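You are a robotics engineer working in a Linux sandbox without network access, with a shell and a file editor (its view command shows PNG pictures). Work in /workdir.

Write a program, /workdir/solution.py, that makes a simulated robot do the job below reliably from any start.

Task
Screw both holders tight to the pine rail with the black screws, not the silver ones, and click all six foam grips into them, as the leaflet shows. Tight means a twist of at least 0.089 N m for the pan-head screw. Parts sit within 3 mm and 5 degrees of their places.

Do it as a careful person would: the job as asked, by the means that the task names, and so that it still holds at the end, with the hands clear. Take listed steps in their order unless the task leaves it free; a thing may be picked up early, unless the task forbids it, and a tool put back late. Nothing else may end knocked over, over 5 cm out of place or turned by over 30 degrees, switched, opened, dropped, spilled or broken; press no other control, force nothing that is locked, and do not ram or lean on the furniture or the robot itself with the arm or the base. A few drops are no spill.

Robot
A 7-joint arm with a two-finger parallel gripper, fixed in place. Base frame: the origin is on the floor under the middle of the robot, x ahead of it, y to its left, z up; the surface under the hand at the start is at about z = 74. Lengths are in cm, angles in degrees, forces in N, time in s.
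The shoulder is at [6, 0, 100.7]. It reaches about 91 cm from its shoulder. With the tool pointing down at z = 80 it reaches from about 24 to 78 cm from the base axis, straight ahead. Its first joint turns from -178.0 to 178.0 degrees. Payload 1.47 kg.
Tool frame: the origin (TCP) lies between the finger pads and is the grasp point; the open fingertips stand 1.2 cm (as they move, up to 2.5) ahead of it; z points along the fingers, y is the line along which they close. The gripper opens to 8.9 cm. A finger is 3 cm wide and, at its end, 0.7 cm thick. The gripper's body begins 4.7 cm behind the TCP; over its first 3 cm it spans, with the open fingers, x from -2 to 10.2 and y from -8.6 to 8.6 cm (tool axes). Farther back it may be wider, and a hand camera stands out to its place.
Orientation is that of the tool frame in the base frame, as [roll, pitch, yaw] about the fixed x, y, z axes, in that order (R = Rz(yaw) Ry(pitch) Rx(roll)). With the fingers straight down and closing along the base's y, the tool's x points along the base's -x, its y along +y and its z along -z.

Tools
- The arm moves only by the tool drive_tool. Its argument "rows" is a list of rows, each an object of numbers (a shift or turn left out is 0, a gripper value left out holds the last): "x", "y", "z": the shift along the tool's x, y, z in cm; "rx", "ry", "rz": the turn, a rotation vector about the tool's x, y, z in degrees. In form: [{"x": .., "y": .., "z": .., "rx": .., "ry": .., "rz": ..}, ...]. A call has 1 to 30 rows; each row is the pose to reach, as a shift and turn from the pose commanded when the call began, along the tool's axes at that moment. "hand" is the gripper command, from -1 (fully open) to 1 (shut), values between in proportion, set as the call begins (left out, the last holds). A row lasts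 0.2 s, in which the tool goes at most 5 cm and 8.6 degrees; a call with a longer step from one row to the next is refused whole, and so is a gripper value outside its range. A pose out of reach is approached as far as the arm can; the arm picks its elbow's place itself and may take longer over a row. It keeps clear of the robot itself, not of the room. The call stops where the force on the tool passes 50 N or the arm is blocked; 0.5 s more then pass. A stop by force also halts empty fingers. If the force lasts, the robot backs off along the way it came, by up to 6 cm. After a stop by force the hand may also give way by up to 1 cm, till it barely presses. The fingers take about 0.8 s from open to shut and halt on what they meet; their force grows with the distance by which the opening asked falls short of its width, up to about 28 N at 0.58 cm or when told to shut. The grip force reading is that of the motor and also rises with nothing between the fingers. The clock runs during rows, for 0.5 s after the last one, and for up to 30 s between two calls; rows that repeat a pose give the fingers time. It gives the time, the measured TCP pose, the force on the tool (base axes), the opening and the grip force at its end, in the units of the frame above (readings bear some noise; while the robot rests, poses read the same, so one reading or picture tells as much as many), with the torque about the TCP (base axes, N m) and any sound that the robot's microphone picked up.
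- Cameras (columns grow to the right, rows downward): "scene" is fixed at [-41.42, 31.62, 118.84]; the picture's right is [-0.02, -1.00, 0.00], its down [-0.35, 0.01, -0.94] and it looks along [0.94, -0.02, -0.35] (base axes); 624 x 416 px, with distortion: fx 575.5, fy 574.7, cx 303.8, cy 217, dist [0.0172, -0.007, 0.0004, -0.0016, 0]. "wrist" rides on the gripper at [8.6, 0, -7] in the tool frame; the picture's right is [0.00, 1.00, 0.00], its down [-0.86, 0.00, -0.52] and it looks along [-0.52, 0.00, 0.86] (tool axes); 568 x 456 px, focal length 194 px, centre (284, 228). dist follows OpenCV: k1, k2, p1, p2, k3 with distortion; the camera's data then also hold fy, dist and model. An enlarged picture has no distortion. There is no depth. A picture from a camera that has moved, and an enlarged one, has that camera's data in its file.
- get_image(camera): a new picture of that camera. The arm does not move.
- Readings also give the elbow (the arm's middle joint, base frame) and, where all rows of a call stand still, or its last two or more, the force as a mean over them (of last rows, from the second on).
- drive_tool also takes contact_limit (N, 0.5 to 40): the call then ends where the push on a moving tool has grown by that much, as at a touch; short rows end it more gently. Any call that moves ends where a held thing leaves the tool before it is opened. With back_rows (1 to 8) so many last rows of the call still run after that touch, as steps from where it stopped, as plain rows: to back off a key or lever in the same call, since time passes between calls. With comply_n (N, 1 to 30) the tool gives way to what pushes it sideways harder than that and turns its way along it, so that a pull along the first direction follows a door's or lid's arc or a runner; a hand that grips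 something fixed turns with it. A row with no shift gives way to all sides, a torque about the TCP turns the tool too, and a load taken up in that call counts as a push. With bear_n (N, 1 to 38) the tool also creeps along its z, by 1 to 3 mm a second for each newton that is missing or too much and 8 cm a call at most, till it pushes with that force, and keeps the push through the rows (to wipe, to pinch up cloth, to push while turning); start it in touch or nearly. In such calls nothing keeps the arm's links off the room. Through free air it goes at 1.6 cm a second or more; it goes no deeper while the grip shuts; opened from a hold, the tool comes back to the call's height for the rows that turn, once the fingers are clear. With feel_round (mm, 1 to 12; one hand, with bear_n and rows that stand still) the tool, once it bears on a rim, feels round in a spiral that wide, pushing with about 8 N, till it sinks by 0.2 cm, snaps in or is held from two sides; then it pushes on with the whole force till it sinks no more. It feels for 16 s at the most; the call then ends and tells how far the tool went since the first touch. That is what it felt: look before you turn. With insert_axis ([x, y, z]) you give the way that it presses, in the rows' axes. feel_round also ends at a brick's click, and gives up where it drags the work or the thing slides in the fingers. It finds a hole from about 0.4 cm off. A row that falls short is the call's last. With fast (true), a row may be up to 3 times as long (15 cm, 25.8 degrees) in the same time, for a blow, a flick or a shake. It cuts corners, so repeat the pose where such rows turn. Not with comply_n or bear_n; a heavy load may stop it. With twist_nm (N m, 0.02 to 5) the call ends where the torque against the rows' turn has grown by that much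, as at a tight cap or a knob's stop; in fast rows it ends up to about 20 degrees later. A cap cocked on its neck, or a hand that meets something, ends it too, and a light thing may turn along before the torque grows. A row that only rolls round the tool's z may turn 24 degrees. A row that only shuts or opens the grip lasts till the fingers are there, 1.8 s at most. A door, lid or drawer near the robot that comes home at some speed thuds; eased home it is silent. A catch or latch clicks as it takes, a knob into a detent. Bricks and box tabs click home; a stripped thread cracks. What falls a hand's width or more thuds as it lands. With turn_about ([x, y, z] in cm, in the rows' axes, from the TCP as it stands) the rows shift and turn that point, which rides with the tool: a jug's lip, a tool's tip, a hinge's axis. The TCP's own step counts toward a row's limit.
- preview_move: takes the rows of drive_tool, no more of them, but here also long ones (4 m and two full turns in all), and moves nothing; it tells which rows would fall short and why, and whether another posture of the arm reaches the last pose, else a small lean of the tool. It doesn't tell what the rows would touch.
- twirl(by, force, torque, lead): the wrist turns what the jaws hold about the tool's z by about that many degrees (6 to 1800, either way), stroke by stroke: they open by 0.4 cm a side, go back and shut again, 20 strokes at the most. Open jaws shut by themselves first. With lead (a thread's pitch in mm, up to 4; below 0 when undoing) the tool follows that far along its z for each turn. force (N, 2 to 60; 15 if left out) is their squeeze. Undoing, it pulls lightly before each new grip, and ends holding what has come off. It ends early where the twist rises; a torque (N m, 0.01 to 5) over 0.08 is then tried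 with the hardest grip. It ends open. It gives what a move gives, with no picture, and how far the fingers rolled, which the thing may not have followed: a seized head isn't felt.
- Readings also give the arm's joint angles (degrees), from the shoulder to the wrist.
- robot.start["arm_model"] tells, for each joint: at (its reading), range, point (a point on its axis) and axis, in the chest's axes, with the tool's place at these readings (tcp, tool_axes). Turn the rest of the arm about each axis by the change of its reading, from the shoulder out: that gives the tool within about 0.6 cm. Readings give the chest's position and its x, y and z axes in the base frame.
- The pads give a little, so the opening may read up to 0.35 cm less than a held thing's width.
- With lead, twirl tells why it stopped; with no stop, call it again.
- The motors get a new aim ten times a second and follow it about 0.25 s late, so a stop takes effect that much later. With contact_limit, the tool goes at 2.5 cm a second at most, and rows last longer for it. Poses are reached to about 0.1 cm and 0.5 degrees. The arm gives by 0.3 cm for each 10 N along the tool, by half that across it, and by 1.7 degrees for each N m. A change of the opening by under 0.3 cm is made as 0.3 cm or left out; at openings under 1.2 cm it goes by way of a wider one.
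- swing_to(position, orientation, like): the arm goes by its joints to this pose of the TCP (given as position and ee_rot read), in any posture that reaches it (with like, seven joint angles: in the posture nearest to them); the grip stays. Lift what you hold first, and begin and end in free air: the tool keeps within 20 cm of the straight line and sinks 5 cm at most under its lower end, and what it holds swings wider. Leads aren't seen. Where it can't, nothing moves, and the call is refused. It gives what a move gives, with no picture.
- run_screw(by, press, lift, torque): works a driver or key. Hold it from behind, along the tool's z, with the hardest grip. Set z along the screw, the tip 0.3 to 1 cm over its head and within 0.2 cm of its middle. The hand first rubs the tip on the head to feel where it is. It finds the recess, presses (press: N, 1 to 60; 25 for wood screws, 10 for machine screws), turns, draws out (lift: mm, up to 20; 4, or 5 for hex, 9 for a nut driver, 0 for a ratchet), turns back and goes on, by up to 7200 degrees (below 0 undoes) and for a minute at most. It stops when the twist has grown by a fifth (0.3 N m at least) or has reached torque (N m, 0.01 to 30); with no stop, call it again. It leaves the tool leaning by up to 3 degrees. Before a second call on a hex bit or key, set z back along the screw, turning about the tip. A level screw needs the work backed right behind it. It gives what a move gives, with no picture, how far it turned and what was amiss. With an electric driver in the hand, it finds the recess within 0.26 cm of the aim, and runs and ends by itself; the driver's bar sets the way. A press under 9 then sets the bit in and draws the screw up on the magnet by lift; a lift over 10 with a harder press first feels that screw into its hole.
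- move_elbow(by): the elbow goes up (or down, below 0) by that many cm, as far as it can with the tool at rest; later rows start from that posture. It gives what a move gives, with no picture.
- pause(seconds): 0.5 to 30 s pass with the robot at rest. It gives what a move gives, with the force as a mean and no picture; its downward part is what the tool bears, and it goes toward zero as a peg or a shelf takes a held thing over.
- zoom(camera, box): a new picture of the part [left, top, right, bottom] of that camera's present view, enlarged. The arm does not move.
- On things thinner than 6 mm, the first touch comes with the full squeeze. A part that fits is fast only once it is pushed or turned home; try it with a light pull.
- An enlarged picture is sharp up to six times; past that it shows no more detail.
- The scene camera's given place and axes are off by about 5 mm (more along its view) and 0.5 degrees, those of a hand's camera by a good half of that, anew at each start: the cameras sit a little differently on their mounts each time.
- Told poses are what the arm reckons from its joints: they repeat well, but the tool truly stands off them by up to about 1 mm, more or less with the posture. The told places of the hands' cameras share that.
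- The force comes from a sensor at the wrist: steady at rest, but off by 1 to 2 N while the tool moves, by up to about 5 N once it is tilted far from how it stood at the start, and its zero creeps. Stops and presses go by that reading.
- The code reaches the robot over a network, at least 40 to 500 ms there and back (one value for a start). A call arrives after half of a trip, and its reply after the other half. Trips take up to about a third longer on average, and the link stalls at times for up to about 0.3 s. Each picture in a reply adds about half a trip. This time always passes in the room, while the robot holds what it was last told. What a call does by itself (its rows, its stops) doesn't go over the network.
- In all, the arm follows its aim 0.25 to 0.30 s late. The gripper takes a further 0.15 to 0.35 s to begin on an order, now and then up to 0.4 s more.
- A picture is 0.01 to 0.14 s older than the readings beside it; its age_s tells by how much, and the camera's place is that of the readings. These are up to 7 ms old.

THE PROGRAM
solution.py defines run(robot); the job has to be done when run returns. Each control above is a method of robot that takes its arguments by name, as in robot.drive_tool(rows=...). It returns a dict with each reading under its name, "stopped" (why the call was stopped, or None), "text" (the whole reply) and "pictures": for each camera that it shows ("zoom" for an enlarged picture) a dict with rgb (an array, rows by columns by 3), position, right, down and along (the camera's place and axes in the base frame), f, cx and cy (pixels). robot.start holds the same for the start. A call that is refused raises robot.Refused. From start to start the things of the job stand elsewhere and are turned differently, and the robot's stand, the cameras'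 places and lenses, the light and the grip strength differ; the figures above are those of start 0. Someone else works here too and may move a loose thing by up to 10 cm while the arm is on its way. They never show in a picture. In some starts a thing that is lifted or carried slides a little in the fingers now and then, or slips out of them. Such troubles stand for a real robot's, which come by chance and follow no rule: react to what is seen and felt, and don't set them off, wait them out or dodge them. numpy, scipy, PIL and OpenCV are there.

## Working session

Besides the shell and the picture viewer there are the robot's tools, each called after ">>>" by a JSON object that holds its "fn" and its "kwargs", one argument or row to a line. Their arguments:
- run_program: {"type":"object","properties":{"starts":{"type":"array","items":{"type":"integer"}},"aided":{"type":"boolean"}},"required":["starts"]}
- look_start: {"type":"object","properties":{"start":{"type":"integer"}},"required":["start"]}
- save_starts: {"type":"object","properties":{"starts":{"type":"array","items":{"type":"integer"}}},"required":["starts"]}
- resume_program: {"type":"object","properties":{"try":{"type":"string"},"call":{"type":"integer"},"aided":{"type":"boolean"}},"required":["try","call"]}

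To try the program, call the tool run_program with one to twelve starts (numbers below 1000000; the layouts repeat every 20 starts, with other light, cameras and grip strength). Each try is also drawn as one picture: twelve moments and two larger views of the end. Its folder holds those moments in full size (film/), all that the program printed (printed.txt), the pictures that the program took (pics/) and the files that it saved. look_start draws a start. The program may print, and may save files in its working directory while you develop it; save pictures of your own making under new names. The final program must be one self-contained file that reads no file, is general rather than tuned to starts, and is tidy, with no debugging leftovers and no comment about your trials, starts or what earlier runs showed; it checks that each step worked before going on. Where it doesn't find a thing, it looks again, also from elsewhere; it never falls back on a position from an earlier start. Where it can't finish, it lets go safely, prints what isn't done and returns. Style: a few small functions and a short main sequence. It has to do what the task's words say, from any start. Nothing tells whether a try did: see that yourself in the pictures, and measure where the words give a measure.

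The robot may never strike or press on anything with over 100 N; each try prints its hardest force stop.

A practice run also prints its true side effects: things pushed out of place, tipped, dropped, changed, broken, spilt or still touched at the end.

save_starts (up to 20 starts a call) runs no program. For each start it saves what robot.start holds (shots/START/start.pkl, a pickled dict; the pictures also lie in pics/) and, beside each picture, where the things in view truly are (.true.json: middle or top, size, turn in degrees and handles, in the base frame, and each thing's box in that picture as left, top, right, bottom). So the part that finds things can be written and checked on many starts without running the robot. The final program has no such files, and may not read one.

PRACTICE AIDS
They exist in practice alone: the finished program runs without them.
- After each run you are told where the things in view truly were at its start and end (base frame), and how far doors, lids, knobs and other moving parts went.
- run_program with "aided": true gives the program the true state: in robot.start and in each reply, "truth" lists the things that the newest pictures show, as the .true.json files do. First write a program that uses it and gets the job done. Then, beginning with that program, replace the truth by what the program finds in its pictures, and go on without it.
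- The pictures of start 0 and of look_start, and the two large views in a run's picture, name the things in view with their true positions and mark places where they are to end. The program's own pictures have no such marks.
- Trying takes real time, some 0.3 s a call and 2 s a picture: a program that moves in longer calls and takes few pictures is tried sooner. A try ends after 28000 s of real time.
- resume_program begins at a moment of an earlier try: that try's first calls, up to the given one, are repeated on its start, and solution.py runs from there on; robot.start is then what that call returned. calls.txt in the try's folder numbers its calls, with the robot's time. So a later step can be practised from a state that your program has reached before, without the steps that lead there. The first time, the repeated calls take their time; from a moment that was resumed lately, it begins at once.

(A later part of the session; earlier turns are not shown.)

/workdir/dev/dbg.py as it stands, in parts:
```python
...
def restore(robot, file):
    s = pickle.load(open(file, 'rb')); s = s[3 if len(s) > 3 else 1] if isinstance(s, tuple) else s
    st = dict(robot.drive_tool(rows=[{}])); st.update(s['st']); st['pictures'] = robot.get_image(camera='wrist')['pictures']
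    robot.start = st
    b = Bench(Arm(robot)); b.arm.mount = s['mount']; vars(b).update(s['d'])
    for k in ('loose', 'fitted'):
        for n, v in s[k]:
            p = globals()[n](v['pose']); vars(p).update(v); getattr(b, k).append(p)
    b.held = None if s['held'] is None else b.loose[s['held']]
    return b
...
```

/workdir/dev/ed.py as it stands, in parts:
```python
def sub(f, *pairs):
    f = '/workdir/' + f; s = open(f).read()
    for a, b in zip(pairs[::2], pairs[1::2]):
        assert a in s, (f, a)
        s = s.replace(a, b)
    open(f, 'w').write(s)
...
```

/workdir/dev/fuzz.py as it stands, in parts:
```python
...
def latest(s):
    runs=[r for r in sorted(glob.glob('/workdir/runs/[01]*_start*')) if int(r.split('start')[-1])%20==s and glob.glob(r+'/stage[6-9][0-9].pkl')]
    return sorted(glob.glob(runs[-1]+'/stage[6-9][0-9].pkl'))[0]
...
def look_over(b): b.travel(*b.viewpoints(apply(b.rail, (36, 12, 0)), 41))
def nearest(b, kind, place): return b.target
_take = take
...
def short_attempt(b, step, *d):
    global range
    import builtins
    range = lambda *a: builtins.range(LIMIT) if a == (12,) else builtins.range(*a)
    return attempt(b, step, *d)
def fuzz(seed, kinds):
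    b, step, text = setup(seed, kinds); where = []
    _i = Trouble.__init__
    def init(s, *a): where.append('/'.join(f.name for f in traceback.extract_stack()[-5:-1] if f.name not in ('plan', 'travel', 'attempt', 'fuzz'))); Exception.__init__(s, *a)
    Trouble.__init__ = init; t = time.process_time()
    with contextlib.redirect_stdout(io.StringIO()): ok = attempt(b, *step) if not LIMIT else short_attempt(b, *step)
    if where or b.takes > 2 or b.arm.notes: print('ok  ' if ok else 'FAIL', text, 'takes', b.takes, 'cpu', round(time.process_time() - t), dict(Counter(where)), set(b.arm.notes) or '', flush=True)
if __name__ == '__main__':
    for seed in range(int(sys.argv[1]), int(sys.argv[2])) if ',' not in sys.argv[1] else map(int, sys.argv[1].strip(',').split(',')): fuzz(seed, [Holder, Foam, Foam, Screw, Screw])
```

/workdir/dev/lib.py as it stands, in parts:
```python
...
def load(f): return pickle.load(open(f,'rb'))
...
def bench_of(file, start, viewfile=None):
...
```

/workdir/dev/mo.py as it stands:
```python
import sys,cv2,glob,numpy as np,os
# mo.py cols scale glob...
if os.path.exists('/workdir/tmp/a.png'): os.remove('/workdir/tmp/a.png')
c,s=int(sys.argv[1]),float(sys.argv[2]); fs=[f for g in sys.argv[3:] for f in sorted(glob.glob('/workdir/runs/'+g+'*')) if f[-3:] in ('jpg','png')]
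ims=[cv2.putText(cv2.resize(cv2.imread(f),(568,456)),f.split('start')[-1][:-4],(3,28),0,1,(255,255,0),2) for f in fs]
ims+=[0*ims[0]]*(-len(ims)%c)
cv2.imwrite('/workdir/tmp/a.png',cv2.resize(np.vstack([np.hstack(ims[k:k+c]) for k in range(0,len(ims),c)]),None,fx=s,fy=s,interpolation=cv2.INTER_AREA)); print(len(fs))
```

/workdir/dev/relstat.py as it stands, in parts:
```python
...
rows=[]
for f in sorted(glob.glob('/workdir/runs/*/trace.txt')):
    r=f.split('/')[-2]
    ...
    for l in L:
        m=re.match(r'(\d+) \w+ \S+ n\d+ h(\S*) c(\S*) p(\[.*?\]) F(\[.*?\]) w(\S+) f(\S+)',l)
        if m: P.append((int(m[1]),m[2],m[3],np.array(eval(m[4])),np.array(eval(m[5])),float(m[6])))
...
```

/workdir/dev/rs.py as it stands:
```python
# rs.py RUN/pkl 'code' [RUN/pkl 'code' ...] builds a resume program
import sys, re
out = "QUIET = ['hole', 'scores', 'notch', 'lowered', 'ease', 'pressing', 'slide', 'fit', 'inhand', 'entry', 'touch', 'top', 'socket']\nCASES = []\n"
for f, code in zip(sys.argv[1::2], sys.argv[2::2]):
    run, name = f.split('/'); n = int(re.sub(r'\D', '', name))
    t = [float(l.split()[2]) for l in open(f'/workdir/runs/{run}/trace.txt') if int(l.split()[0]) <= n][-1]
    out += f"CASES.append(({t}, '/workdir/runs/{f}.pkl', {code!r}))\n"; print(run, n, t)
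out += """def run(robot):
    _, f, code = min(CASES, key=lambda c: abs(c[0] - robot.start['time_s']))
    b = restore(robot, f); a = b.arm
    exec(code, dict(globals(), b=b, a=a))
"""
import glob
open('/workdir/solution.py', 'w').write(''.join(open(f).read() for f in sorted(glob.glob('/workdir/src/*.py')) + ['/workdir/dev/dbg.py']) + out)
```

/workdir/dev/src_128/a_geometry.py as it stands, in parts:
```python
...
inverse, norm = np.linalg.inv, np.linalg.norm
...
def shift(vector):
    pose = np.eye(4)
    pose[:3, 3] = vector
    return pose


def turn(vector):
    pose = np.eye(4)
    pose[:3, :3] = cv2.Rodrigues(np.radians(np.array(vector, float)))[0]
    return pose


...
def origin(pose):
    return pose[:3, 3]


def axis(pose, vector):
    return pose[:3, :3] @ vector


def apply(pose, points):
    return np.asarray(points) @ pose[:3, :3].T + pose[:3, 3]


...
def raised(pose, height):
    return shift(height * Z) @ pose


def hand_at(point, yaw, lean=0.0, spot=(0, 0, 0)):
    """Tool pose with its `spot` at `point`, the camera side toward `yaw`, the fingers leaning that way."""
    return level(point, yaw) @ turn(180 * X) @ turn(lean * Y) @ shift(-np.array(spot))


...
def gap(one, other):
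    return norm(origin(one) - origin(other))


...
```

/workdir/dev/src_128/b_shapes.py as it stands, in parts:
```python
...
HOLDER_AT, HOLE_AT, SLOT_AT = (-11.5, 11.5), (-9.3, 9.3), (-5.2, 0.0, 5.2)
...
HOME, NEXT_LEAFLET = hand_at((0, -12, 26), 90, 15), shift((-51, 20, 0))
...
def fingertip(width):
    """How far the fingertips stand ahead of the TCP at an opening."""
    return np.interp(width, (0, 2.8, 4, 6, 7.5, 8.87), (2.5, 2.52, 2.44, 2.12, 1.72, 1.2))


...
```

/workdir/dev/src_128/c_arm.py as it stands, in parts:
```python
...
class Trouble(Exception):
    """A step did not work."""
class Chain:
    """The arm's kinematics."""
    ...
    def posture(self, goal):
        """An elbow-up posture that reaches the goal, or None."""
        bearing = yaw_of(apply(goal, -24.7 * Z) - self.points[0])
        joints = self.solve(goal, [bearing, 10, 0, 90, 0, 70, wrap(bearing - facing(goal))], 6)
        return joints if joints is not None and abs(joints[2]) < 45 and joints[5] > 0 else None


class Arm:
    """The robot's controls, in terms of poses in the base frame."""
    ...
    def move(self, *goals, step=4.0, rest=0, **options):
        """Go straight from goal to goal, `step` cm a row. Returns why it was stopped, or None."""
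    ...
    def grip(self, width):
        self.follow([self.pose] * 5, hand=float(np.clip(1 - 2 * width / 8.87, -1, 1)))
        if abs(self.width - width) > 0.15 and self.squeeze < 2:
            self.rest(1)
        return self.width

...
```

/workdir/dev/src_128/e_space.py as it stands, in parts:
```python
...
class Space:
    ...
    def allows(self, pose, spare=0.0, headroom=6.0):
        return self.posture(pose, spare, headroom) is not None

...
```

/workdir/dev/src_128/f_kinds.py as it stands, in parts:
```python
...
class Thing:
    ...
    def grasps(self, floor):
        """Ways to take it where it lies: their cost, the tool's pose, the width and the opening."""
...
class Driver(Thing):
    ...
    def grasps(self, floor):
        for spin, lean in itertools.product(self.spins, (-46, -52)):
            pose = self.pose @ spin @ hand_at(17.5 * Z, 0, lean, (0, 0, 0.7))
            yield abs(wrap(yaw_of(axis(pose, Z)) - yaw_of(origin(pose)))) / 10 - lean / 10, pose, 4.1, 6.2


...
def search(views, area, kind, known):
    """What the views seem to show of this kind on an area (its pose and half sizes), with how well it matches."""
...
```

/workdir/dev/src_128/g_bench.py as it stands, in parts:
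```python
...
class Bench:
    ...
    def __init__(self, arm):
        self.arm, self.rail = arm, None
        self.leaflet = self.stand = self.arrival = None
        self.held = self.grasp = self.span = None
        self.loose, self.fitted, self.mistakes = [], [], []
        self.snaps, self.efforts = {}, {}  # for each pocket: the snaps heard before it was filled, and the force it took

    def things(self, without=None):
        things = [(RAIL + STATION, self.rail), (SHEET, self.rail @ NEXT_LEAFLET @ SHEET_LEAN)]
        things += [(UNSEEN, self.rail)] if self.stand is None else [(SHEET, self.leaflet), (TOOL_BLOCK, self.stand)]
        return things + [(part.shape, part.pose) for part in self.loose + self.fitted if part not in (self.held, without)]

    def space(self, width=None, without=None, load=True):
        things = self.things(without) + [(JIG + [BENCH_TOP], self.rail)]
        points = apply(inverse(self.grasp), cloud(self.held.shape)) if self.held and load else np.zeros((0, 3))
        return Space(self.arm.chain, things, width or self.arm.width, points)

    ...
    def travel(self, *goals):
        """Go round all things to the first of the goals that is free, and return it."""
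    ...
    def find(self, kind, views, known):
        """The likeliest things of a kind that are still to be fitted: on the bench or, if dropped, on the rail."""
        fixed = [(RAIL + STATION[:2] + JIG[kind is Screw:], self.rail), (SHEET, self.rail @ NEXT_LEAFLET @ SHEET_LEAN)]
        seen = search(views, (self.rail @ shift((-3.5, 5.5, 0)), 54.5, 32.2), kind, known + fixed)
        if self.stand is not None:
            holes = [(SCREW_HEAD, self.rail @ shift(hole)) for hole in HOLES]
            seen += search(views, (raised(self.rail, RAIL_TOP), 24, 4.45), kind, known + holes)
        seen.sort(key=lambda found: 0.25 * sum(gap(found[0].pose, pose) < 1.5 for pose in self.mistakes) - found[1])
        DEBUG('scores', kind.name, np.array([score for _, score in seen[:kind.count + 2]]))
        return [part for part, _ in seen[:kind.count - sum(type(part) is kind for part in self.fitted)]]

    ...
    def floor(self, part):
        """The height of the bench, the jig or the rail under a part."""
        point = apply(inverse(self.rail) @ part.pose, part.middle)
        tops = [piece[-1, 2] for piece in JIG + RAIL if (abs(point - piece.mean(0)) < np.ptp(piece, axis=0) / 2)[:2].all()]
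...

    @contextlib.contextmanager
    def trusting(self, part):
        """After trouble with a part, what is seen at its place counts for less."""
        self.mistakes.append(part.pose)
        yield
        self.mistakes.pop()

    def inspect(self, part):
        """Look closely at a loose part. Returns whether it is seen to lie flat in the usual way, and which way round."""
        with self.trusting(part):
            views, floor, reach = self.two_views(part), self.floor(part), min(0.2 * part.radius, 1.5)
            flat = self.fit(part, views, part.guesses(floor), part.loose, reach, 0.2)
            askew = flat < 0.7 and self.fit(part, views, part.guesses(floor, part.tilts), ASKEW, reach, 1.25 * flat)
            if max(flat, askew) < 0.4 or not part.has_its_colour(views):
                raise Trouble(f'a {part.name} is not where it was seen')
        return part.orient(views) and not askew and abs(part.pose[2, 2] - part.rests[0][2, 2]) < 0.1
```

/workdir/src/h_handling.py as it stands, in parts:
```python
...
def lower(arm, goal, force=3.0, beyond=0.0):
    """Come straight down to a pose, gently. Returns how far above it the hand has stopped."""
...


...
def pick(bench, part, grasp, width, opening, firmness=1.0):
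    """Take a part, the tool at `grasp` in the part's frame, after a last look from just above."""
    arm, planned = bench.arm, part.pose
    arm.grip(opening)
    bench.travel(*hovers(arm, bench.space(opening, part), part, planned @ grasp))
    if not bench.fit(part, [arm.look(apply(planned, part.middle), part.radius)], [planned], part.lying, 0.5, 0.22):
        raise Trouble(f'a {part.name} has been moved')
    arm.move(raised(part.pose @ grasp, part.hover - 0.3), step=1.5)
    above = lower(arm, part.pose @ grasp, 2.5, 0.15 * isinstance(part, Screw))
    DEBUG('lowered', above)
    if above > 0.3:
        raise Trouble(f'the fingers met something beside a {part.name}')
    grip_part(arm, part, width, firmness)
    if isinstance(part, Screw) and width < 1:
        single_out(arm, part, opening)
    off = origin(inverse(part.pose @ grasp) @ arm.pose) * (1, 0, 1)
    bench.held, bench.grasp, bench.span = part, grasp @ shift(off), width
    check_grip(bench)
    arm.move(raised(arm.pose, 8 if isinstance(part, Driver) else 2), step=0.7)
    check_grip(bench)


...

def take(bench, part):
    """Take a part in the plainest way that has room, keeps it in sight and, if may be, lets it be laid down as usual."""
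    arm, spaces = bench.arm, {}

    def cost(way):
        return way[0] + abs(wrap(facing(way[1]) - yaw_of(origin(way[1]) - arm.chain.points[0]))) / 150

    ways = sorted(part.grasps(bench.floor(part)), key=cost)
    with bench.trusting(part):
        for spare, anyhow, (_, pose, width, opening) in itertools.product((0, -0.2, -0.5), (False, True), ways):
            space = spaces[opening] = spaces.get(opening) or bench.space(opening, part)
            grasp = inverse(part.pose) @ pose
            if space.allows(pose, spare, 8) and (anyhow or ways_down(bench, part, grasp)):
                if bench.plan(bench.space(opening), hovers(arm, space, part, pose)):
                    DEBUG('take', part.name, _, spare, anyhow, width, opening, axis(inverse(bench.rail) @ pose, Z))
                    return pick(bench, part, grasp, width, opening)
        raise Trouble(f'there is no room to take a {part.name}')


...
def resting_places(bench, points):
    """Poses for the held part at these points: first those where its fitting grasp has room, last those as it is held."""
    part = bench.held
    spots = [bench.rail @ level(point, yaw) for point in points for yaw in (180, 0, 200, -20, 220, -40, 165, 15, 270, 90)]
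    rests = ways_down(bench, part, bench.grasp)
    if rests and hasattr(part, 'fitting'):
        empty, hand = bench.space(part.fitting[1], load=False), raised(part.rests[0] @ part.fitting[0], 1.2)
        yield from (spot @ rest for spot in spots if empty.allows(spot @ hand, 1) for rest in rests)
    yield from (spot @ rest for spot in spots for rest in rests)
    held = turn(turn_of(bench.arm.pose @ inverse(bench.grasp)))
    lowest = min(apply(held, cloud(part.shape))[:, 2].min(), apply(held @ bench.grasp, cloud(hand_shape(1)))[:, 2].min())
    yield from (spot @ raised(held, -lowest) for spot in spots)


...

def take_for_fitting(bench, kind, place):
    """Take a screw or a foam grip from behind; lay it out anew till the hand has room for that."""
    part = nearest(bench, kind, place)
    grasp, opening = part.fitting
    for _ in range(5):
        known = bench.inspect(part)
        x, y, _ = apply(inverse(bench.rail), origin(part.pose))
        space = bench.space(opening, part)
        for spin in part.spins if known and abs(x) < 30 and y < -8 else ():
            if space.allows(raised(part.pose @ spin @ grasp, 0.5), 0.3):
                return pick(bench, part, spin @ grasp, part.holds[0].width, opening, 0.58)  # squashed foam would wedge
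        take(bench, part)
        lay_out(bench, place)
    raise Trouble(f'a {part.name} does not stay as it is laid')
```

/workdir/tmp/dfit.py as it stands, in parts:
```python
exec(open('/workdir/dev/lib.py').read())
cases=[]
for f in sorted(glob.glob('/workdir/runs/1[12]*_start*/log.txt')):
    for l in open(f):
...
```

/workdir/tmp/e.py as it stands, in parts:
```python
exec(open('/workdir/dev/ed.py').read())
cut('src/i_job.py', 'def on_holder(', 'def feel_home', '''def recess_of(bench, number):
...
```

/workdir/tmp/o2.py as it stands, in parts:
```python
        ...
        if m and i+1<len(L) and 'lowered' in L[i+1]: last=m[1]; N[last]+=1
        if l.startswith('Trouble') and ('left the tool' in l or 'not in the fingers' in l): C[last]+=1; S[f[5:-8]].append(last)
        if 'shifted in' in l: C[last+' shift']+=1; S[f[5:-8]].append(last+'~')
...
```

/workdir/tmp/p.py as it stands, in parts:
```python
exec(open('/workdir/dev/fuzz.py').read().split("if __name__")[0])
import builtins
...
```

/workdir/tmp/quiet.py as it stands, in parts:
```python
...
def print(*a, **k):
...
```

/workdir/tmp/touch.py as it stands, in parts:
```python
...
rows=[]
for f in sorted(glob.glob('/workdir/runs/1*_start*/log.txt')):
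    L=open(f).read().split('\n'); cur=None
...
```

```bash
cd /workdir && cat > tmp/drops.py <<'EOF'
exec(open('/workdir/dev/lib.py').read())
picks = Counter(); rows=[]
for r in sorted(glob.glob('/workdir/runs/1*_start*')):
    try: L = open(r + '/log.txt').read().split('\n'); T = {int(l.split()[0]): l for l in open(r + '/trace.txt')}
    except: continue
    st = sorted(glob.glob(r + '/stage*.pkl'))
    if not st: continue
    rail = load(st[0])['d']['rail']; keys = sorted(T)
    for i, l in enumerate(L):
        if 'STOPPED' in l and 'left the tool' in l and any('Trouble: stopped' in x for x in L[i+1:i+2]):
            n = int(l.split()[0]); k = keys.index(n)
            w = float(re.search(r' w(\S+)', T[keys[k-1]])[1])
            p = apply(inverse(rail), eval(re.search(r'p(\[.*?\])', T[n])[1]))
            g = max(j for j in keys[:k] if ' h ' not in T[j] and 'drive' in T[j])
            dt = float(T[n].split()[2]) - float(T[g].split()[2])
            prev = [x for x in L[:i] if x.startswith('survey')][-1]; nxt = [x for x in L[i:] if x.startswith('survey')][:1]
            kind = 'screw ' if w < 1.5 else 'foam g' if w < 3 else 'holder' if w < 3.6 else 'screwd'
            get = lambda s: [tuple(map(int, q.split(','))) for q in s.split(kind)[-1].split(';')[0].split()]
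            new = [q for q in get(nxt[0]) if all(norm(np.subtract(q, o)) > 1.5 for o in get(prev))] if nxt else []
            rows.append(f"{kind} {r.split('/')[-1]:13s} w{w:.1f} dt {dt:4.1f} at {p.round()} -> {new}")
print('\n'.join(sorted(rows)))
EOF
python tmp/drops.py | sed 's/\. / /g;s/\.\]/]/'
```

```text
foam g 110_start70   w2.5 dt 11.5 at [-5 -0 15] -> []
foam g 110_start72   w2.4 dt 12.8 at [-10 -14  15] -> [(-3, -12)]
foam g 110_start72   w2.6 dt  6.6 at [-8 -7 19] -> [(-10, -17)]
foam g 110_start73   w2.3 dt  5.5 at [-14 -14  15] -> [(-14, -10)]
foam g 110_start73   w2.5 dt  6.3 at [-12  -6  19] -> [(-13, -16)]
foam g 110_start75   w2.2 dt  9.6 at [  2 -11  15] -> [(-2, -8)]
foam g 116_start79   w2.6 dt  3.1 at [  2 -14  15] -> [(2, -14)]
foam g 116_start79   w2.7 dt  4.8 at [ -6 -14  19] -> [(-8, -13)]
foam g 116_start81   w2.3 dt  8.3 at [  2 -15  17] -> [(-1, -19)]
foam g 116_start83   w2.5 dt  3.4 at [-13 -14  18] -> [(-13, -10)]
foam g 116_start83   w2.5 dt  6.2 at [ -7 -10  19] -> [(-5, -19)]
foam g 116_start84   w2.5 dt  3.2 at [-14 -14  16] -> [(-15, -14)]
foam g 116_start87   w2.5 dt  2.5 at [ 14 -14  15] -> [(14, -15)]
foam g 116_start87   w2.5 dt  2.7 at [ 10 -14  15] -> [(10, -14)]
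foam g 116_start88   w2.6 dt  3.3 at [ 13 -14  15] -> [(14, -10)]
foam g 121_start83   w2.3 dt  8.7 at [ -4 -14  15] -> [(-3, -14)]
foam g 121_start89   w2.3 dt 11.6 at [ 13 -14  10] -> [(12, -14)]
foam g 121_start92   w2.2 dt  3.6 at [-48   7  15] -> []
foam g 121_start95   w2.3 dt  7.1 at [ 12 -14   7] -> [(6, -13)]
foam g 121_start95   w2.4 dt  5.3 at [  5 -10  15] -> [(8, -18)]
foam g 121_start95   w2.5 dt  6.6 at [-12 -10  19] -> [(-8, -18)]
foam g 121_start99   w2.2 dt  4.4 at [  8 -14   6] -> [(3, -14)]
foam g 128_start210  w2.3 dt  3.2 at [-14  10  15] -> []
foam g 128_start210  w2.3 dt  9.2 at [-17 -11  11] -> [(-19, -10)]
foam g 128_start210  w2.3 dt 13.5 at [ 16 -14   9] -> [(16, -14)]
foam g 128_start210  w3.0 dt  3.5 at [-22 -24  15] -> [(-3, -12)]
foam g 132_start120  w2.3 dt  3.3 at [ 20 -14   6] -> [(16, -14)]
foam g 132_start120  w2.3 dt  5.8 at [ 16 -14   6] -> [(14, -15)]
foam g 132_start120  w2.5 dt  3.4 at [ 14 -14  15] -> [(9, -19)]
foam g 132_start125  w2.3 dt  7.9 at [ 12 -14  15] -> [(7, -13)]
foam g 132_start126  w2.3 dt 15.2 at [ -7 -15   6] -> [(-9, -14)]
foam g 132_start127  w2.2 dt  4.4 at [-30   0  15] -> [(-35, 2)]
foam g 132_start127  w2.2 dt  8.3 at [ 11 -14  15] -> [(6, -11)]
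foam g 132_start127  w2.5 dt  3.2 at [-18 -14  19] -> [(-17, -14)]
holder 110_start65   w3.4 dt  4.1 at [ 16 -12  11] -> [(15, -22)]
holder 110_start73   w3.4 dt  3.7 at [ 7 -7 11] -> [(6, -12)]
holder 116_start79   w3.0 dt  4.4 at [-18   9  15] -> []
holder 116_start81   w3.4 dt  2.7 at [-10 -11  11] -> []
holder 116_start81   w3.4 dt  4.2 at [-10 -15  15] -> [(-12, -19)]
holder 116_start81   w3.4 dt  4.3 at [-14  -4  11] -> [(-12, -13)]
holder 121_start93   w3.5 dt  3.5 at [-29   2  11] -> []
holder 128_start210  w3.4 dt  5.2 at [-14  -4  11] -> [(-11, -13)]
holder 132_start126  w3.5 dt  4.8 at [14 -5 15] -> [(10, -11)]
screw  110_start70   w0.9 dt  4.2 at [-19 -14  11] -> [(-17, -13)]
screw  110_start70   w0.9 dt  8.3 at [-22  -7   9] -> [(-25, -7)]
screw  110_start72   w0.9 dt  9.6 at [ 1 -8 11] -> [(0, -8)]
screw  110_start73   w0.9 dt  4.6 at [  2 -12   5] -> []
screw  110_start73   w0.9 dt 12.1 at [ 1 -8  8] -> [(0, -9)]
screw  116_start83   w0.9 dt  6.2 at [ -1 -12  11] -> [(-4, -15)]
screw  116_start84   w0.9 dt  2.9 at [  2 -14  11] -> [(2, -14)]
screw  116_start84   w0.9 dt  8.2 at [ 19 -14   7] -> [(19, -13)]
screw  116_start84   w0.9 dt 13.1 at [ 0 -8  8] -> [(-7, -11)]
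screw  121_start83   w0.9 dt  8.5 at [ 12 -13   7] -> [(14, -15)]
screw  121_start91   w0.9 dt  4.9 at [ 20 -11   7] -> [(19, -7)]
screw  121_start93   w0.9 dt  3.3 at [ 10 -12   5] -> [(18, -11)]
screw  121_start95   w0.9 dt  3.1 at [ 17 -21   5] -> [(18, -22)]
screw  121_start95   w0.9 dt 10.4 at [ 19 -14   7] -> [(21, -14)]
screw  128_start210  w0.9 dt  4.5 at [  5 -15   5] -> [(5, -16)]
screw  128_start210  w0.9 dt  6.4 at [  6 -11   7] -> [(7, -11)]
screw  128_start210  w0.9 dt  6.5 at [  5 -14   7] -> [(2, -15)]
screw  128_start213  w0.9 dt  5.5 at [  1 -12  11] -> [(4, -13)]
screw  128_start213  w0.9 dt  8.2 at [  1 -10  11] -> [(0, -7)]
screw  132_start121  w0.9 dt  8.3 at [ 1 -9 11] -> [(-4, -7)]
screw  132_start128  w0.4 dt 14.6 at [ 24 -22  15] -> [(-18, 6)]
screw  132_start128  w0.9 dt  4.2 at [  8 -14   5] -> [(3, -15)]
screw  132_start131  w0.9 dt  6.5 at [  4 -12  11] -> [(7, -13)]
screwd 121_start89   w4.0 dt 22.4 at [ 24 -15  28] -> []
```

```bash
cd /workdir && cat > tmp/awk.py <<'EOF'
exec(open('/workdir/dev/lib.py').read())
n=0
for r in sorted(glob.glob('/workdir/runs/1*_start*')):
    try: L = open(r + '/log.txt').read().split('\n'); T = {int(l.split()[0]): l for l in open(r + '/trace.txt')}
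    except: continue
    for i, l in enumerate(L):
        if l.startswith('  take screw '):
            v = l.split(); n+=1
            if float(v[2]) > 1.5 or float(v[3]) < 0:
                k = [int(x.split()[1]) for x in L[i+1:i+2] if x.startswith('  fit')]
                pos = ''; w=''
                if k and glob.glob(f'{r}/pose{k[0]:04d}.pkl'):
                    _, g, p, st = load(f'{r}/pose{k[0]:04d}.pkl'); q = inverse(st['d']['rail']) @ p; pos = f"{origin(q).round(1)} ax {axis(q, Z).round(1)}"
                    w = next((re.search(r' w(\S+)', T[j])[1] for j in sorted(T) if k[0] < j < k[0]+7 and 'h1.0' in T[j]), None)
                print(r.split('/')[-1][:3], r.split('start')[-1], k, ' '.join(v[2:]), pos, 'w', w, '|', ' '.join(x.strip()[:45] for x in L[i+2:i+4] if 'lowered' in x or 'Trouble' in x))
print(n)
EOF
python tmp/awk.py
```

```text
110 68 [84] 3.76 -0.5 2 2.7 [ 0.25 -0.05 -0.97] [27.3 -2.9  0.5] ax [-0.2 -1.   0.2] w 2.05 | lowered 0.05
110 68 [107] -0.23 -0.5 0.9 2.5 [ 0.26 0.03 -0.97] [13.9 -7.8  0.4] ax [1.  0.1 0.2] w None | lowered 0.7 Trouble: the fingers met something beside a s
110 68 [162] 2.85 0 2 3.6 [ 0.03 -0.26 -0.97] [14.  -7.8  0.5] ax [1.  0.1 0.2] w 2.05 | lowered 0.0
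110 69 [82] 1.57 -0.2 0.9 3.25 [ 0.02 0.26 -0.97] [14.6  7.2  0.5] ax [ 0.3  0.8 -0.4] w 0.96 | lowered -0.11 Trouble: the hand finds no free way.
110 70 [233] 1.99 0 2 3.6 [ 0. -0. -1.] [-25.   -7.2   0.6] ax [ 1.  -0.   0.2] w 2.03 | lowered -0.09
110 70 [434] 3.54 0 2 3.6 [ 0.36 0.34 -0.87] [45.  -4.5  0.5] ax [ 0.7 -0.7  0.2] w 2.03 | lowered 0.03
110 72 [794] 2.0 0 2 3.6 [-0. 0. -1.] [ 0.1 -8.1  0.5] ax [-0.9  0.5  0.2] w 2.04 | lowered -0.08
110 72 [844] 3.57 0 2 3.6 [ 0.48 -0.12 -0.87] [ 48.6 -17.2   0.5] ax [-0.3 -1.   0.2] w 2.0 | lowered -0.05
110 74 [83] 5.82 0 2 5.1 [ 0. -0. -1.] [10.9 -7.8  0.5] ax [-0.9 -0.5  0.2] w 0.92 | lowered -0.09 Trouble: the screw is not in the fingers as i
110 76 [] 4.5 0 0.6 2.2 [ 0.45 0.5 -0.74]  w  | 
110 76 [1356] 6.38 0 0.6 2.95 [ 0.47 0.48 -0.74] [ -4.  -13.5   0.3] ax [-0. -0. -1.] w 0.88 | lowered -0.08
116 78 [327] 3.6 0 False 2 3.6 [ 0.48 0.13 -0.87] [ 48.7 -14.4   0.5] ax [ 0.3 -1.   0.2] w 2.03 | lowered 0.03
116 80 [87] 2.09 0 False 2 3.6 [ 0. 0. -1.] [24.9 -7.4  0.5] ax [-1.  -0.2  0.2] w 2.04 | lowered -0.09
116 88 [87] 5.44 -0.2 False 2 4.35 [ 0.5 0.03 -0.87] [27.3 -2.7  0.5] ax [-0.2 -1.   0.2] w 0.39 | lowered 0.17 Trouble: the screw is not in the fingers as i
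116 88 [148] 2.83 0 False 2 3.6 [ 0.03 -0.26 -0.97] [14.  -7.8  0.5] ax [1.  0.1 0.2] w 2.03 | lowered -0.05
121 89 [82] 2.47 0 False 0.9 2.35 [ 0.02 0.26 -0.97] [14.6  7.2  0.5] ax [ 0.3  0.8 -0.4] w 0.91 | lowered 0.05
121 90 [277] 4.73 0 False 2 4.35 [ 0.14 0.22 -0.97] [45.  -4.5  0.5] ax [ 0.7 -0.7  0.2] w 2.04 | lowered -0.04
121 90 [334] 2.86 0 False 2 3.6 [ 0.17 0.19 -0.97] [44.6 -3.6  0.5] ax [ 0.7 -0.7  0.2] w 2.04 | lowered 0.03
121 92 [307] 3.59 0 False 2 3.6 [ 0.48 -0.12 -0.87] [ 48.7 -17.2   0.5] ax [-0.2 -1.   0.2] w 2.0 | lowered 0.03
121 94 [88] 5.78 0 False 2 5.1 [ 0. -0. -1.] [10.9 -7.8  0.5] ax [-0.9 -0.5  0.2] w 2.0 | lowered -0.06
128 210 [839] 3.56 0 False 2 3.6 [ 0.36 0.34 -0.87] [45.  -4.5  0.5] ax [ 0.7 -0.7  0.2] w 2.05 | lowered -0.11
128 213 [367] 3.97 0 False 0.6 1.3 [-0. -0. -1.] [-0.4 -7.6  0.5] ax [-0.9  0.5  0.2] w 0.39 | lowered -0.06
132 120 [86] 2.07 0 False 2 3.6 [ 0. 0. -1.] [24.9 -7.4  0.5] ax [-1.  -0.2  0.2] w 0.0 | lowered -0.09 Trouble: the screw is not in the fingers as i
132 121 [391] -1.05 -0.5 False 0.9 2.5 [ 0. 0. -1.] [-2.5 -6.9  0.5] ax [ 1.  -0.2  0.2] w None | lowered 2.77 Trouble: the fingers met something beside a s
132 121 [436] -1.05 -0.5 False 0.9 2.5 [ 0. 0. -1.] [-2.5 -6.9  0.5] ax [ 1.  -0.2  0.2] w None | lowered 1.34 Trouble: the fingers met something beside a s
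132 121 [758] 6.54 -0.2 False 2 4.35 [-0.08 0.78 -0.62] [-2.5 -6.9  0.5] ax [ 1.  -0.2  0.2] w None | lowered 0.39 Trouble: the fingers met something beside a s
132 121 [1069] 6.55 -0.2 False 2 4.35 [-0.08 0.78 -0.62] [-2.5 -6.9  0.5] ax [ 1.  -0.2  0.2] w None | lowered 0.42 Trouble: the fingers met something beside a s
132 128 [87] 5.45 -0.2 False 2 4.35 [ 0.5 0.03 -0.87] [27.2 -2.9  0.5] ax [-0.2 -1.   0.2] w 0.4 | lowered 0.14 Trouble: the screw is not in the fingers as i
132 128 [146] 2.83 0 False 2 3.6 [ 0.03 -0.26 -0.97] [13.9 -7.8  0.5] ax [1.  0.1 0.2] w 2.03 | lowered -0.02
132 128 [943] 2.07 0 False 2 3.6 [-0. -0. -1.] [ 32.2 -12.4   0.5] ax [-1.  -0.   0.2] w 0.0 | lowered -0.12 Trouble: the screw is not in the fingers as i
202
```

```bash
cd /workdir && python dev/mo.py 3 0.7 132_start121/fit0754 132_start121/fit0758
```

```text
3
```

View /workdir/tmp/a.png

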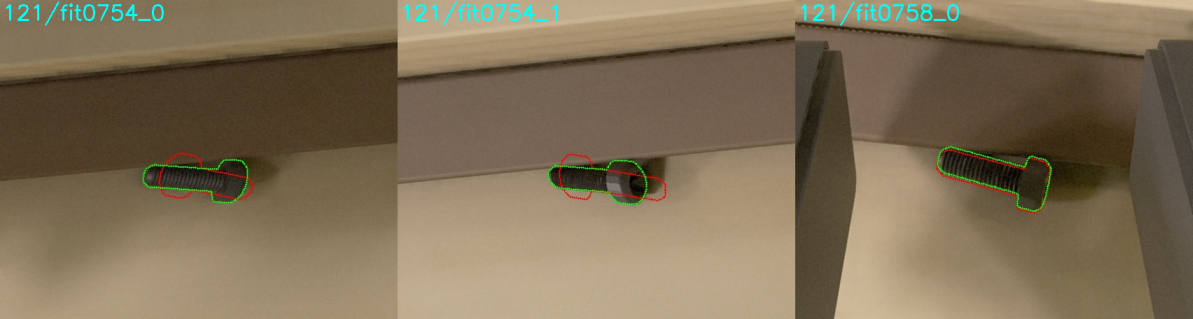

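```bash
cd /workdir && cat > dev/whole.py <<'EOF'
# the whole job, planning only; tells how exposed carried parts are to the bench's front edge
import sys
src = open('/workdir/dev/fuzz.py').read().split("if __name__")[0].replace("def nearest(b, kind, place): return b.target", "")
exec(src)
_f = Arm.follow
def f2(s, poses, **o):
    b = s.bench
    if b.held and len(poses) > 1:
        for p in poses:
            x, y, z = origin(inverse(b.rail) @ p @ inverse(b.grasp))
            s.expo.append((type(b.held).__name__, y, z))
    return _f(s, poses, **o)
Arm.follow = f2
_lo = lay_out
def lay_out(b, near):
    p = b.held; _lo(b, near); b.laid.append(type(p).__name__[0] + '%d,%d' % tuple(apply(inverse(b.rail) @ p.pose, p.middle)[:2].round()))
for s in map(int, sys.argv[1:]):
    b = bench_of(latest(s), s); a = b.arm; a.notes = []; a.wide = Chain(a.robot.start); a.wide.limits[0, 3] = 25; b.takes = 0
    b.snaps, b.efforts, b.mistakes, b.laid, a.expo, a.bench = {}, {}, [], [], [], b
    a.pose = b.rail @ HOME; a.joints = a.chain.posture(a.pose)
    holes, slots = (list(itertools.product((0, 1), places)) for places in (HOLE_AT, SLOT_AT))
    steps = [(look_over,), (clear_jig,), (seat_holder, 0), (seat_holder, 1)] + [(start_screw, *h) for h in holes] + [(fit_foam, *h) for h in slots]
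    for st in steps: short_attempt(b, *st)
    out = ''
    for k in ('Screw', 'Foam', 'Holder'):
        E = np.array([e[1:] for e in a.expo if e[0] == k])
        risk = np.minimum(0.4 * np.exp(-(E[:, 0] + 27) / (1.5 + 0.17 * E[:, 1])), 1)
        out += f' {k} risk {100 * risk.mean():.1f} ymin {E[:, 0].min():.0f} z {E[:, 1].mean():.0f}/{E[:, 1].max():.0f}'
    print(s, out, ' '.join(b.laid), set(a.notes) or '', flush=True)
EOF
(timeout 570 python dev/whole.py 0 1 2 3 4 5 6 7 8 9 > tmp/o0.txt 2>&1 & timeout 570 python dev/whole.py 10 11 12 13 14 15 16 17 18 19 > tmp/o1.txt 2>&1; wait; cat tmp/o0.txt tmp/o1.txt)
```

```text
0  Screw risk 0.2 ymin -18 z 6/21 Foam risk 0.3 ymin -14 z 11/18 Holder risk 0.1 ymin -19 z 4/5 S-4,-14 S-20,-14 S4,-14 S20,-14 F-16,-14 F-12,-14 F-8,-14 F8,-14 F12,-14 F16,-14 
1  Screw risk 0.1 ymin -20 z 5/10 Foam risk 0.3 ymin -15 z 11/18 Holder risk 0.2 ymin -21 z 4/5 S-20,-14 S-4,-14 S4,-14 S20,-14 F-16,-14 F-12,-14 F-8,-14 F8,-14 F12,-14 F16,-14 
2  Screw risk 0.1 ymin -14 z 5/10 Foam risk 0.3 ymin -16 z 10/18 Holder risk 0.5 ymin -23 z 4/5 S12,-14 S-4,-14 S4,-14 S20,-14 F-16,-14 F-12,-14 F-8,-14 F8,-14 F12,-14 F16,-14 
3  Screw risk 0.2 ymin -23 z 5/10 Foam risk 0.4 ymin -19 z 11/18 Holder risk 0.0 ymin -16 z 4/5 S-4,-14 S-4,-14 S4,-14 S20,-14 F-4,-14 F-12,-14 F8,-14 F12,-14 F16,-14 
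4  Screw risk 0.2 ymin -22 z 5/10 Foam risk 0.4 ymin -20 z 11/18 Holder risk 0.0 ymin -9 z 4/5 S-20,-14 S-4,-14 S4,-14 S20,-14 F-16,-14 F-8,-14 F8,-14 F12,-14 F16,-14 
5  Screw risk 0.3 ymin -23 z 5/10 Foam risk 0.4 ymin -23 z 11/18 Holder risk 0.7 ymin -24 z 4/5 S-4,-14 S4,-14 S20,-14 F-8,-14 F-12,-14 F-8,-14 F12,-14 F16,-14 
6  Screw risk 0.2 ymin -24 z 5/10 Foam risk 0.4 ymin -20 z 10/18 Holder risk 0.0 ymin -16 z 4/5 S-20,-14 S-24,-14 S-4,-14 S4,-14 S20,-14 F-16,-14 F-12,-14 F-8,-14 F8,-14 F12,-14 F16,-14 
7  Screw risk 0.1 ymin -22 z 5/10 Foam risk 0.3 ymin -14 z 10/18 Holder risk 0.1 ymin -19 z 4/5 S-20,-14 S-4,-14 S4,-14 S20,-14 F-16,-14 F-12,-14 F-8,-14 F8,-14 F12,-14 F16,-14 
8  Screw risk 1.2 ymin -24 z 6/17 Foam risk 0.3 ymin -14 z 11/18 Holder risk 0.0 ymin -16 z 4/5 S0,-18 S24,-22 S12,-22 S20,-14 F-16,-14 F-12,-14 F-8,-14 F8,-14 F12,-14 F16,-14 
9  Screw risk 0.1 ymin -16 z 5/10 Foam risk 0.3 ymin -14 z 10/18 Holder risk 0.7 ymin -23 z 4/5 S20,-14 S-20,-14 S-4,-14 S20,-14 F-16,-14 F-12,-14 F-8,-14 F8,-14 F12,-14 F16,-14 
10  Screw risk 0.1 ymin -14 z 5/9 Foam risk 0.3 ymin -14 z 11/18 Holder risk 0.1 ymin -20 z 4/5 S-20,-14 S-8,-14 S4,-14 S20,-14 F-16,-14 F-12,-14 F-8,-14 F8,-14 F12,-14 F16,-14 
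11  Screw risk 0.4 ymin -23 z 5/10 Foam risk 0.5 ymin -22 z 11/18 Holder risk 0.1 ymin -17 z 4/5 S20,-18 S4,-14 S20,-14 F-16,-14 F-12,-14 F8,-14 F12,-14 F16,-14 
12  Screw risk 0.1 ymin -23 z 5/10 Foam risk 0.4 ymin -22 z 10/18 Holder risk 0.1 ymin -17 z 4/5 S-16,-14 S-4,-14 S4,-14 S20,-14 F-12,-14 F-12,-14 F-8,-14 F8,-14 F12,-14 F16,-14 
13  Screw risk 0.4 ymin -24 z 5/10 Foam risk 0.4 ymin -15 z 11/18 Holder risk 0.1 ymin -19 z 4/5 S-20,-14 S-4,-14 S4,-14 S20,-14 F-16,-14 F-12,-14 F-8,-14 F8,-14 F12,-14 F16,-14 
14  Screw risk 0.6 ymin -24 z 6/10 Foam risk 0.3 ymin -14 z 10/18 Holder risk 0.0 ymin -17 z 4/5 S20,-22 S4,-14 S20,-14 F-16,-14 F-12,-14 F-8,-14 F8,-14 F12,-14 F16,-14 
15  Screw risk 0.2 ymin -23 z 5/10 Foam risk 0.5 ymin -22 z 10/18 Holder risk 0.0 ymin -17 z 4/5 S-24,-14 S-4,-14 S4,-14 S20,-14 F-16,-14 F-8,-14 F8,-14 F12,-14 F16,-14 
16  Screw risk 0.2 ymin -21 z 6/13 Foam risk 0.3 ymin -14 z 10/18 Holder risk 0.1 ymin -19 z 4/5 S-16,-14 S-4,-14 S4,-14 S20,-14 F-16,-14 F-12,-14 F-8,-14 F8,-14 F12,-14 F16,-14 
17  Screw risk 0.3 ymin -25 z 5/10 Foam risk 0.4 ymin -14 z 11/18 Holder risk 0.1 ymin -19 z 4/5 S-20,-14 S-4,-14 S4,-14 S12,-14 F-16,-14 F-12,-14 F-8,-14 F8,-14 F12,-14 F16,-14 
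18  Screw risk 0.2 ymin -23 z 5/10 Foam risk 0.3 ymin -15 z 11/18 Holder risk 0.0 ymin -15 z 7/13 S16,-18 S-4,-14 S4,-14 S20,-14 F-12,-14 F-12,-14 F-8,-14 F8,-14 F12,-14 F16,-14 
19  Screw risk 0.2 ymin -22 z 6/10 Foam risk 0.3 ymin -18 z 10/18 Holder risk 0.1 ymin -19 z 4/5 S-12,-14 S-4,-14 S4,-14 S20,-14 F-12,-14 F-12,-14 F-8,-14 F8,-14 F12,-14 F16,-14 
```

```bash
cd /workdir && grep -n "things(\|space(" src/*.py | cut -c1-150 && python - <<'EOF'
exec(open('dev/ed.py').read())
sub('src/g_bench.py',
"        self.loose, self.fitted, self.mistakes = [], [], []\n",
"        self.loose, self.fitted = [], []\n        self.doubts, self.balked = [], []  # where a part has given trouble, and the grasps that the fingers did not reach\n",
"def things(self, without=None):", "def things(self, *without):",
"(self.held, without)]", "(self.held, *without)]",
"def space(self, width=None, without=None, load=True):", "def space(self, width=None, *without, load=True):",
"self.things(without) +", "self.things(*without) +",
"        seen.sort(key=lambda found: 0.25 * sum(gap(found[0].pose, pose) < 1.5 for pose in self.mistakes) - found[1])",
"        seen.sort(key=lambda found: sum(doubt for pose, doubt in self.doubts if gap(found[0].pose, pose) < 1.5) - found[1])",
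"def trusting(self, part):", "def trusting(self, part, doubt):",
"self.mistakes.append(part.pose)", "self.doubts.append((part.pose, doubt))",
"self.mistakes.pop()", "self.doubts.pop()",
"with self.trusting(part):", "with self.trusting(part, 0.25):")
sub('src/h_handling.py',
"with bench.trusting(part):", "with bench.trusting(part, 0.1):",
"""    if above > 0.3:
        raise""", """    if above > 0.65:
        bench.balked.append(planned @ grasp)
        raise""",
"    ways = sorted(part.grasps(bench.floor(part)), key=cost)\n",
"""    ways = sorted(part.grasps(bench.floor(part)), key=cost)
    ways = [way for way in ways if not any(np.allclose(way[1], pose, atol=0.2) for pose in bench.balked)]
""",
"""        empty, hand = bench.space(part.fitting[1], load=False), raised(part.rests[0] @ part.fitting[0], 1.2)
""", """        empty = bench.space(part.fitting[1], *(other for other in bench.loose if isinstance(other, Holder)), load=False)
        hand = raised(part.rests[0] @ part.fitting[0], 1.2)
""",
"def take_for_fitting(", '''def sweep_off_jig(bench, screw):
    """If a screw lies against the jig's low edge, set one finger on that edge and draw it away. Returns whether it did."""
    arm, (x, y, z) = bench.arm, origin(inverse(bench.rail) @ screw.pose)
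    if not (abs(x) < 17.3 and 6.5 < abs(y) < 7.7 and 0.35 < z < 0.7):
        return False
    arm.grip(2)
    space, side = bench.space(2, screw), np.sign(y)
    edge = bench.rail @ shift((x, 6.3 * side, 0.75)) @ turn(90 * (1 + side) * Z)
    hands = [edge @ turn(roll * X) @ hand_at(-Y, yaw, 0, fingertip(2) * Z) for roll in (11, 0) for yaw in (0, 180)]
    over = bench.travel(*(raised(hand, 2) for hand in hands if space.allows(hand, -0.3)))
    lower(arm, raised(over, -2), 1.5, 0.1)
    arm.move(shift(axis(edge, -2.2 * Y)) @ arm.pose, step=0.15, contact_limit=8)
    arm.move(raised(arm.pose, 3), step=1)
    screw.pose = shift(axis(edge, -1.3 * Y)) @ screw.pose
    return True


def take_for_fitting(''',
"""        take(bench, part)
        lay_out(bench, place)
    raise Trouble(f'a {part.name} does not stay""", """        if not (kind is Screw and sweep_off_jig(bench, part)):
            take(bench, part)
            lay_out(bench, place)
    raise Trouble(f'a {part.name} does not stay""")
sub('dev/dbg.py', "b.arm.mount = s['mount']; vars(b).update(s['d'])", "b.arm.mount = s['mount']; vars(b).update(s['d']); vars(b).pop('mistakes', 0)")
EOF
grep -n "survey\|STAGE" runs/132_start121/log.txt | head -12 | cut -c1-160; ls runs/132_start121/survey*
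```

```text
src/e_space.py:24:        return self.distances(point + np.geomspace(0.02, 1, 30)[:, None] * (eye - point)).min() > 0.15
src/e_space.py:29:        return self.distances(np.vstack([np.linspace(*link, 7) for link in zip(bends, bends[1:])])).min() > 5.5
src/e_space.py:44:        parts = np.linspace(0, 1, count)
src/f_kinds.py:131:        shank = apply(self.pose, [np.linspace(0 * Z, -1.5 * Z)])
src/g_bench.py:16:    def things(self, without=None):
src/g_bench.py:21:    def space(self, width=None, without=None, load=True):
src/g_bench.py:22:        things = self.things(without) + [(JIG + [BENCH_TOP], self.rail)]
src/g_bench.py:40:        arm, space = self.arm, self.space()
src/g_bench.py:82:        sights, space = [], self.space()
src/g_bench.py:146:        others = self.things(part)[2:] + [(RAIL, self.rail)] * int(part.pose[2, 3] < BENCH_HEIGHT + 3)
src/g_bench.py:158:        point, space, views, yaw = apply(part.pose, part.middle), self.space(), [], facing(self.arm.pose)
src/h_handling.py:51:    bench.travel(*hovers(arm, bench.space(opening, part), part, planned @ grasp))
src/h_handling.py:87:            space = spaces[opening] = spaces.get(opening) or bench.space(opening, part)
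src/h_handling.py:90:                if bench.plan(bench.space(opening), hovers(arm, space, part, pose)):
src/h_handling.py:115:    space = bench.space(bench.span + 0.6, load=False)
src/h_handling.py:146:        empty, hand = bench.space(part.fitting[1], load=False), raised(part.rests[0] @ part.fitting[0], 1.2)
src/h_handling.py:156:    space = bench.space(bench.span + 1)
src/h_handling.py:173:        space = bench.space(opening, part)
src/i_job.py:320:    space = bench.space()
7:survey 83 leafle -1,14; screwd 30,13; holder -7,-12 -16,-21; foam g -45,7 -39,-1 -49,-10 -37,7 -28,7 -10,9; screw 19,-9 13,-12 20,-17 26,-20;
8:STAGE look_over call 83 time 89.3 cpu 6
9:STAGE clear_jig call 83 time 89.3 cpu 6
19:STAGE seat_holder 0 call 113 time 137.2 cpu 7
29:STAGE seat_holder 1 call 147 time 185.2 cpu 8
44:STAGE start_screw 0 -9.3 call 201 time 281.6 cpu 12
57:survey 272 leafle -1,14; screwd 30,12; holder ; foam g -45,7 -39,-1 -49,-10 -37,7 -28,7 -10,9; screw 3,-14 20,-17 26,-20;
67:STAGE start_screw 0 9.3 call 300 time 430.1 cpu 22
82:survey 378 leafle -1,14; screwd 30,12; holder ; foam g -45,7 -39,-1 -49,-10 -37,7 -28,7 -10,9; screw 26,-20 -4,-7;
94:survey 427 leafle -1,14; screwd 30,13; holder ; foam g -45,7 -39,-1 -37,7 -49,-10 -28,7 -10,9; screw 26,-20 -4,-7;
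105:survey 478 leafle -1,14; screwd 30,12; holder ; foam g -45,7 -39,-1 -49,-10 -37,7 -28,7 -10,9; screw 26,-20 -18,6;
114:survey 526 leafle -1,14; screwd 30,13; holder ; foam g -45,7 -39,-1 -49,-10 -37,7 -28,7 -10,9; screw 26,-20 20,23;
runs/132_start121/survey0083.pkl
runs/132_start121/survey0272.pkl
runs/132_start121/survey0378.pkl
runs/132_start121/survey0427.pkl
runs/132_start121/survey0478.pkl
runs/132_start121/survey0526.pkl
runs/132_start121/survey0570.pkl
runs/132_start121/survey0659.pkl
runs/132_start121/survey0701.pkl
runs/132_start121/survey0748.pkl
runs/132_start121/survey0802.pkl
runs/132_start121/survey0842.pkl
runs/132_start121/survey0892.pkl
runs/132_start121/survey0935.pkl
runs/132_start121/survey0975.pkl
runs/132_start121/survey1014.pkl
runs/132_start121/survey1060.pkl
runs/132_start121/survey1111.pkl
```

```bash
cd /workdir && python - <<'EOF'
exec(open('dev/ed.py').read())
sub('src/h_handling.py', "shift((x, 6.3 * side, 0.75))", "shift((x, y - 0.65 * side, 0.75))", "lower(arm, raised(over, -2), 1.5, 0.1)", "lower(arm, raised(over, -2), 1.5, 0.2)")
EOF
python dev/rs.py 132_start121/survey0378 "
QUIET[:] = ['scores', 'hole']; look_over(b); s = nearest(b, Screw, b.rail); b.inspect(s); tr(b, 'pan'); print(sweep_off_jig(b, s)); tr(b, 'pan'); b.loose = [p for p in b.loose if p is s or not isinstance(p, Screw)]; start_screw(b, 1, -9.3)"
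```

```text
132_start121 378 546.5
```

>>> {"fn": "resume_program", "kwargs": {
  "try": "132_start121",
  "call": 378,
  "aided": true
}}

```text
start 121: the program ran to its end; ended at 665 s after 87 calls; force stops 0; side effects: none; picture: runs/133_start121/film.png
truly, at the start (base frame, cm): three-slot holder middle [26.2, 31.8, 77.0], turned -53.0 degrees; three-slot holder middle [39.4, 31.9, 77.0], turned 129.0 degrees; foam grip middle [11.0, 62.4, 75.3], turned 130.0 degrees; foam grip middle [31.0, 66.1, 75.3], turned 146.0 degrees; foam grip middle [51.7, 49.0, 75.3], turned 110.0 degrees; foam grip middle [37.4, 60.7, 75.3], turned -138.0 degrees; foam grip middle [25.5, 71.4, 75.3], turned -171.0 degrees; foam grip middle [23.8, 61.9, 75.3], turned 165.0 degrees; pan-head screw middle [54.4, 7.6, 74.4], turned -102.0 degrees; pan-head screw middle [53.5, 17.7, 74.3], turned -113.0 degrees; pan-head screw middle [56.3, 1.8, 74.3], turned -150.0 degrees; pan-head screw middle [58.7, 15.5, 74.3], turned -96.0 degrees; boxed screw middle [11.4, 49.1, 74.7], turned -102.0 degrees; boxed screw middle [13.1, 50.8, 74.7], turned -88.0 degrees; screw carton middle [13.6, 48.6, 74.8], turned -41.0 degrees; boxed screw middle [14.3, 46.5, 74.7], turned 85.0 degrees
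truly, at the end (base frame, cm): three-slot holder middle [60.7, 26.9, 80.5], turned -45.0 degrees; three-slot holder middle [44.4, 43.2, 80.5], turned 135.0 degrees; foam grip middle [11.0, 62.4, 75.3], turned 130.0 degrees; foam grip middle [31.0, 66.1, 75.3], turned 146.0 degrees; foam grip middle [51.7, 49.0, 75.3], turned 110.0 degrees; foam grip middle [37.4, 60.7, 75.3], turned -138.0 degrees; foam grip middle [25.5, 71.4, 75.3], turned -171.0 degrees; foam grip middle [23.8, 61.9, 75.3], turned 165.0 degrees; pan-head screw middle [54.1, 33.5, 78.5], turned -95.0 degrees; pan-head screw middle [37.8, 49.8, 78.5], turned 117.0 degrees; pan-head screw middle [56.3, 1.8, 74.3], turned -150.0 degrees; pan-head screw middle [51.0, 36.6, 78.5], turned -77.0 degrees; rack top rail middle [52.5, 35.0, 75.9], turned -45.0 degrees; leaflet middle [68.9, 52.8, 87.3], turned -44.0 degrees; way bar (green end pushed in: it drives in; red: o middle [82.6, 22.1, 84.8], slid to 0.5 (shut -0.5, open 0.5); electric cross screwdriver shaft middle [82.7, 22.6, 79.5], turned to 0.0 degrees (shut 0.0, open 360.0)
truly, parts that move: way bar (green end pushed in: it drives in; red: o slides from -5 (shut) to 5 (open) mm: 5 at the start, 5 to 5 on the way, 5 at the end; electric cross screwdriver shaft turns from 0 (shut) to 360 (open) degrees: 0 at the start, 0 to 0 on the way, 0 at the end
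survey 39 leafle -1,14; screwd 30,12; holder ; foam g -45,7 -39,-1 -37,7 -49,-10 -28,7 -10,9; screw 26,-20 -4,-7;
  fit 48 screw 2 0.59 [-0.25 -0.1  -1.1 ] [172.  -0. -27.] err [0.05 0.07 0.15] tilt 81 yaw -87
  fit 48 screw 2 0.52 [-0.11  0.04  0.  ] [-1. -4. -1.] err [0.05 0.09 0.2 ] tilt 81 yaw -87
   T pan-head [-3.29 -6.86  0.27] 48.0 81
   T pan-head [-20.84  -0.1    4.47] 117.0 0
   T pan-head [ 26.23 -20.87   0.27] -150.0 81
   T pan-head [-2.24 -0.14  4.47] -77.0 0
True
   T pan-head [-3.71 -8.42  0.27] -161.0 81
   T pan-head [-20.84  -0.1    4.47] 117.0 0
   T pan-head [ 26.23 -20.87   0.27] -150.0 81
   T pan-head [-2.24 -0.14  4.47] -77.0 0
  fit 63 screw 2 0.91 [-0.02 -0.61 -0.36] [19.  0. -3.] err [0.1  0.03 0.11] tilt 81 yaw 64
  fit 67 screw 1 0.88 [ 0.   -0.    0.01] [-0.  0.  0.] err [0.11 0.02 0.12] tilt 81 yaw 64
  lowered 0.01
  fit 74 screw H 0.86 [-0.01  0.    0.05] [-1.  0. -0.] err [0.06 0.01 0.09] tilt 1 yaw -52
  fit 75 holder 1 0.79 [-0.04  0.11  0.  ] [0. 0. 0.] err [0.09 0.08 0.03] tilt 0 yaw 0
  home 0 [-0.02 -0.04] 0.1
  bed 0 81.02 [0.13 0.06 0.22]
  bed 1 81.02 [-2.63 -1.15  2.59]
  bed 2 81.01 [-0.42 -0.47  2.47]
  head0085 [ 0.06 -0.04] 0.5
```

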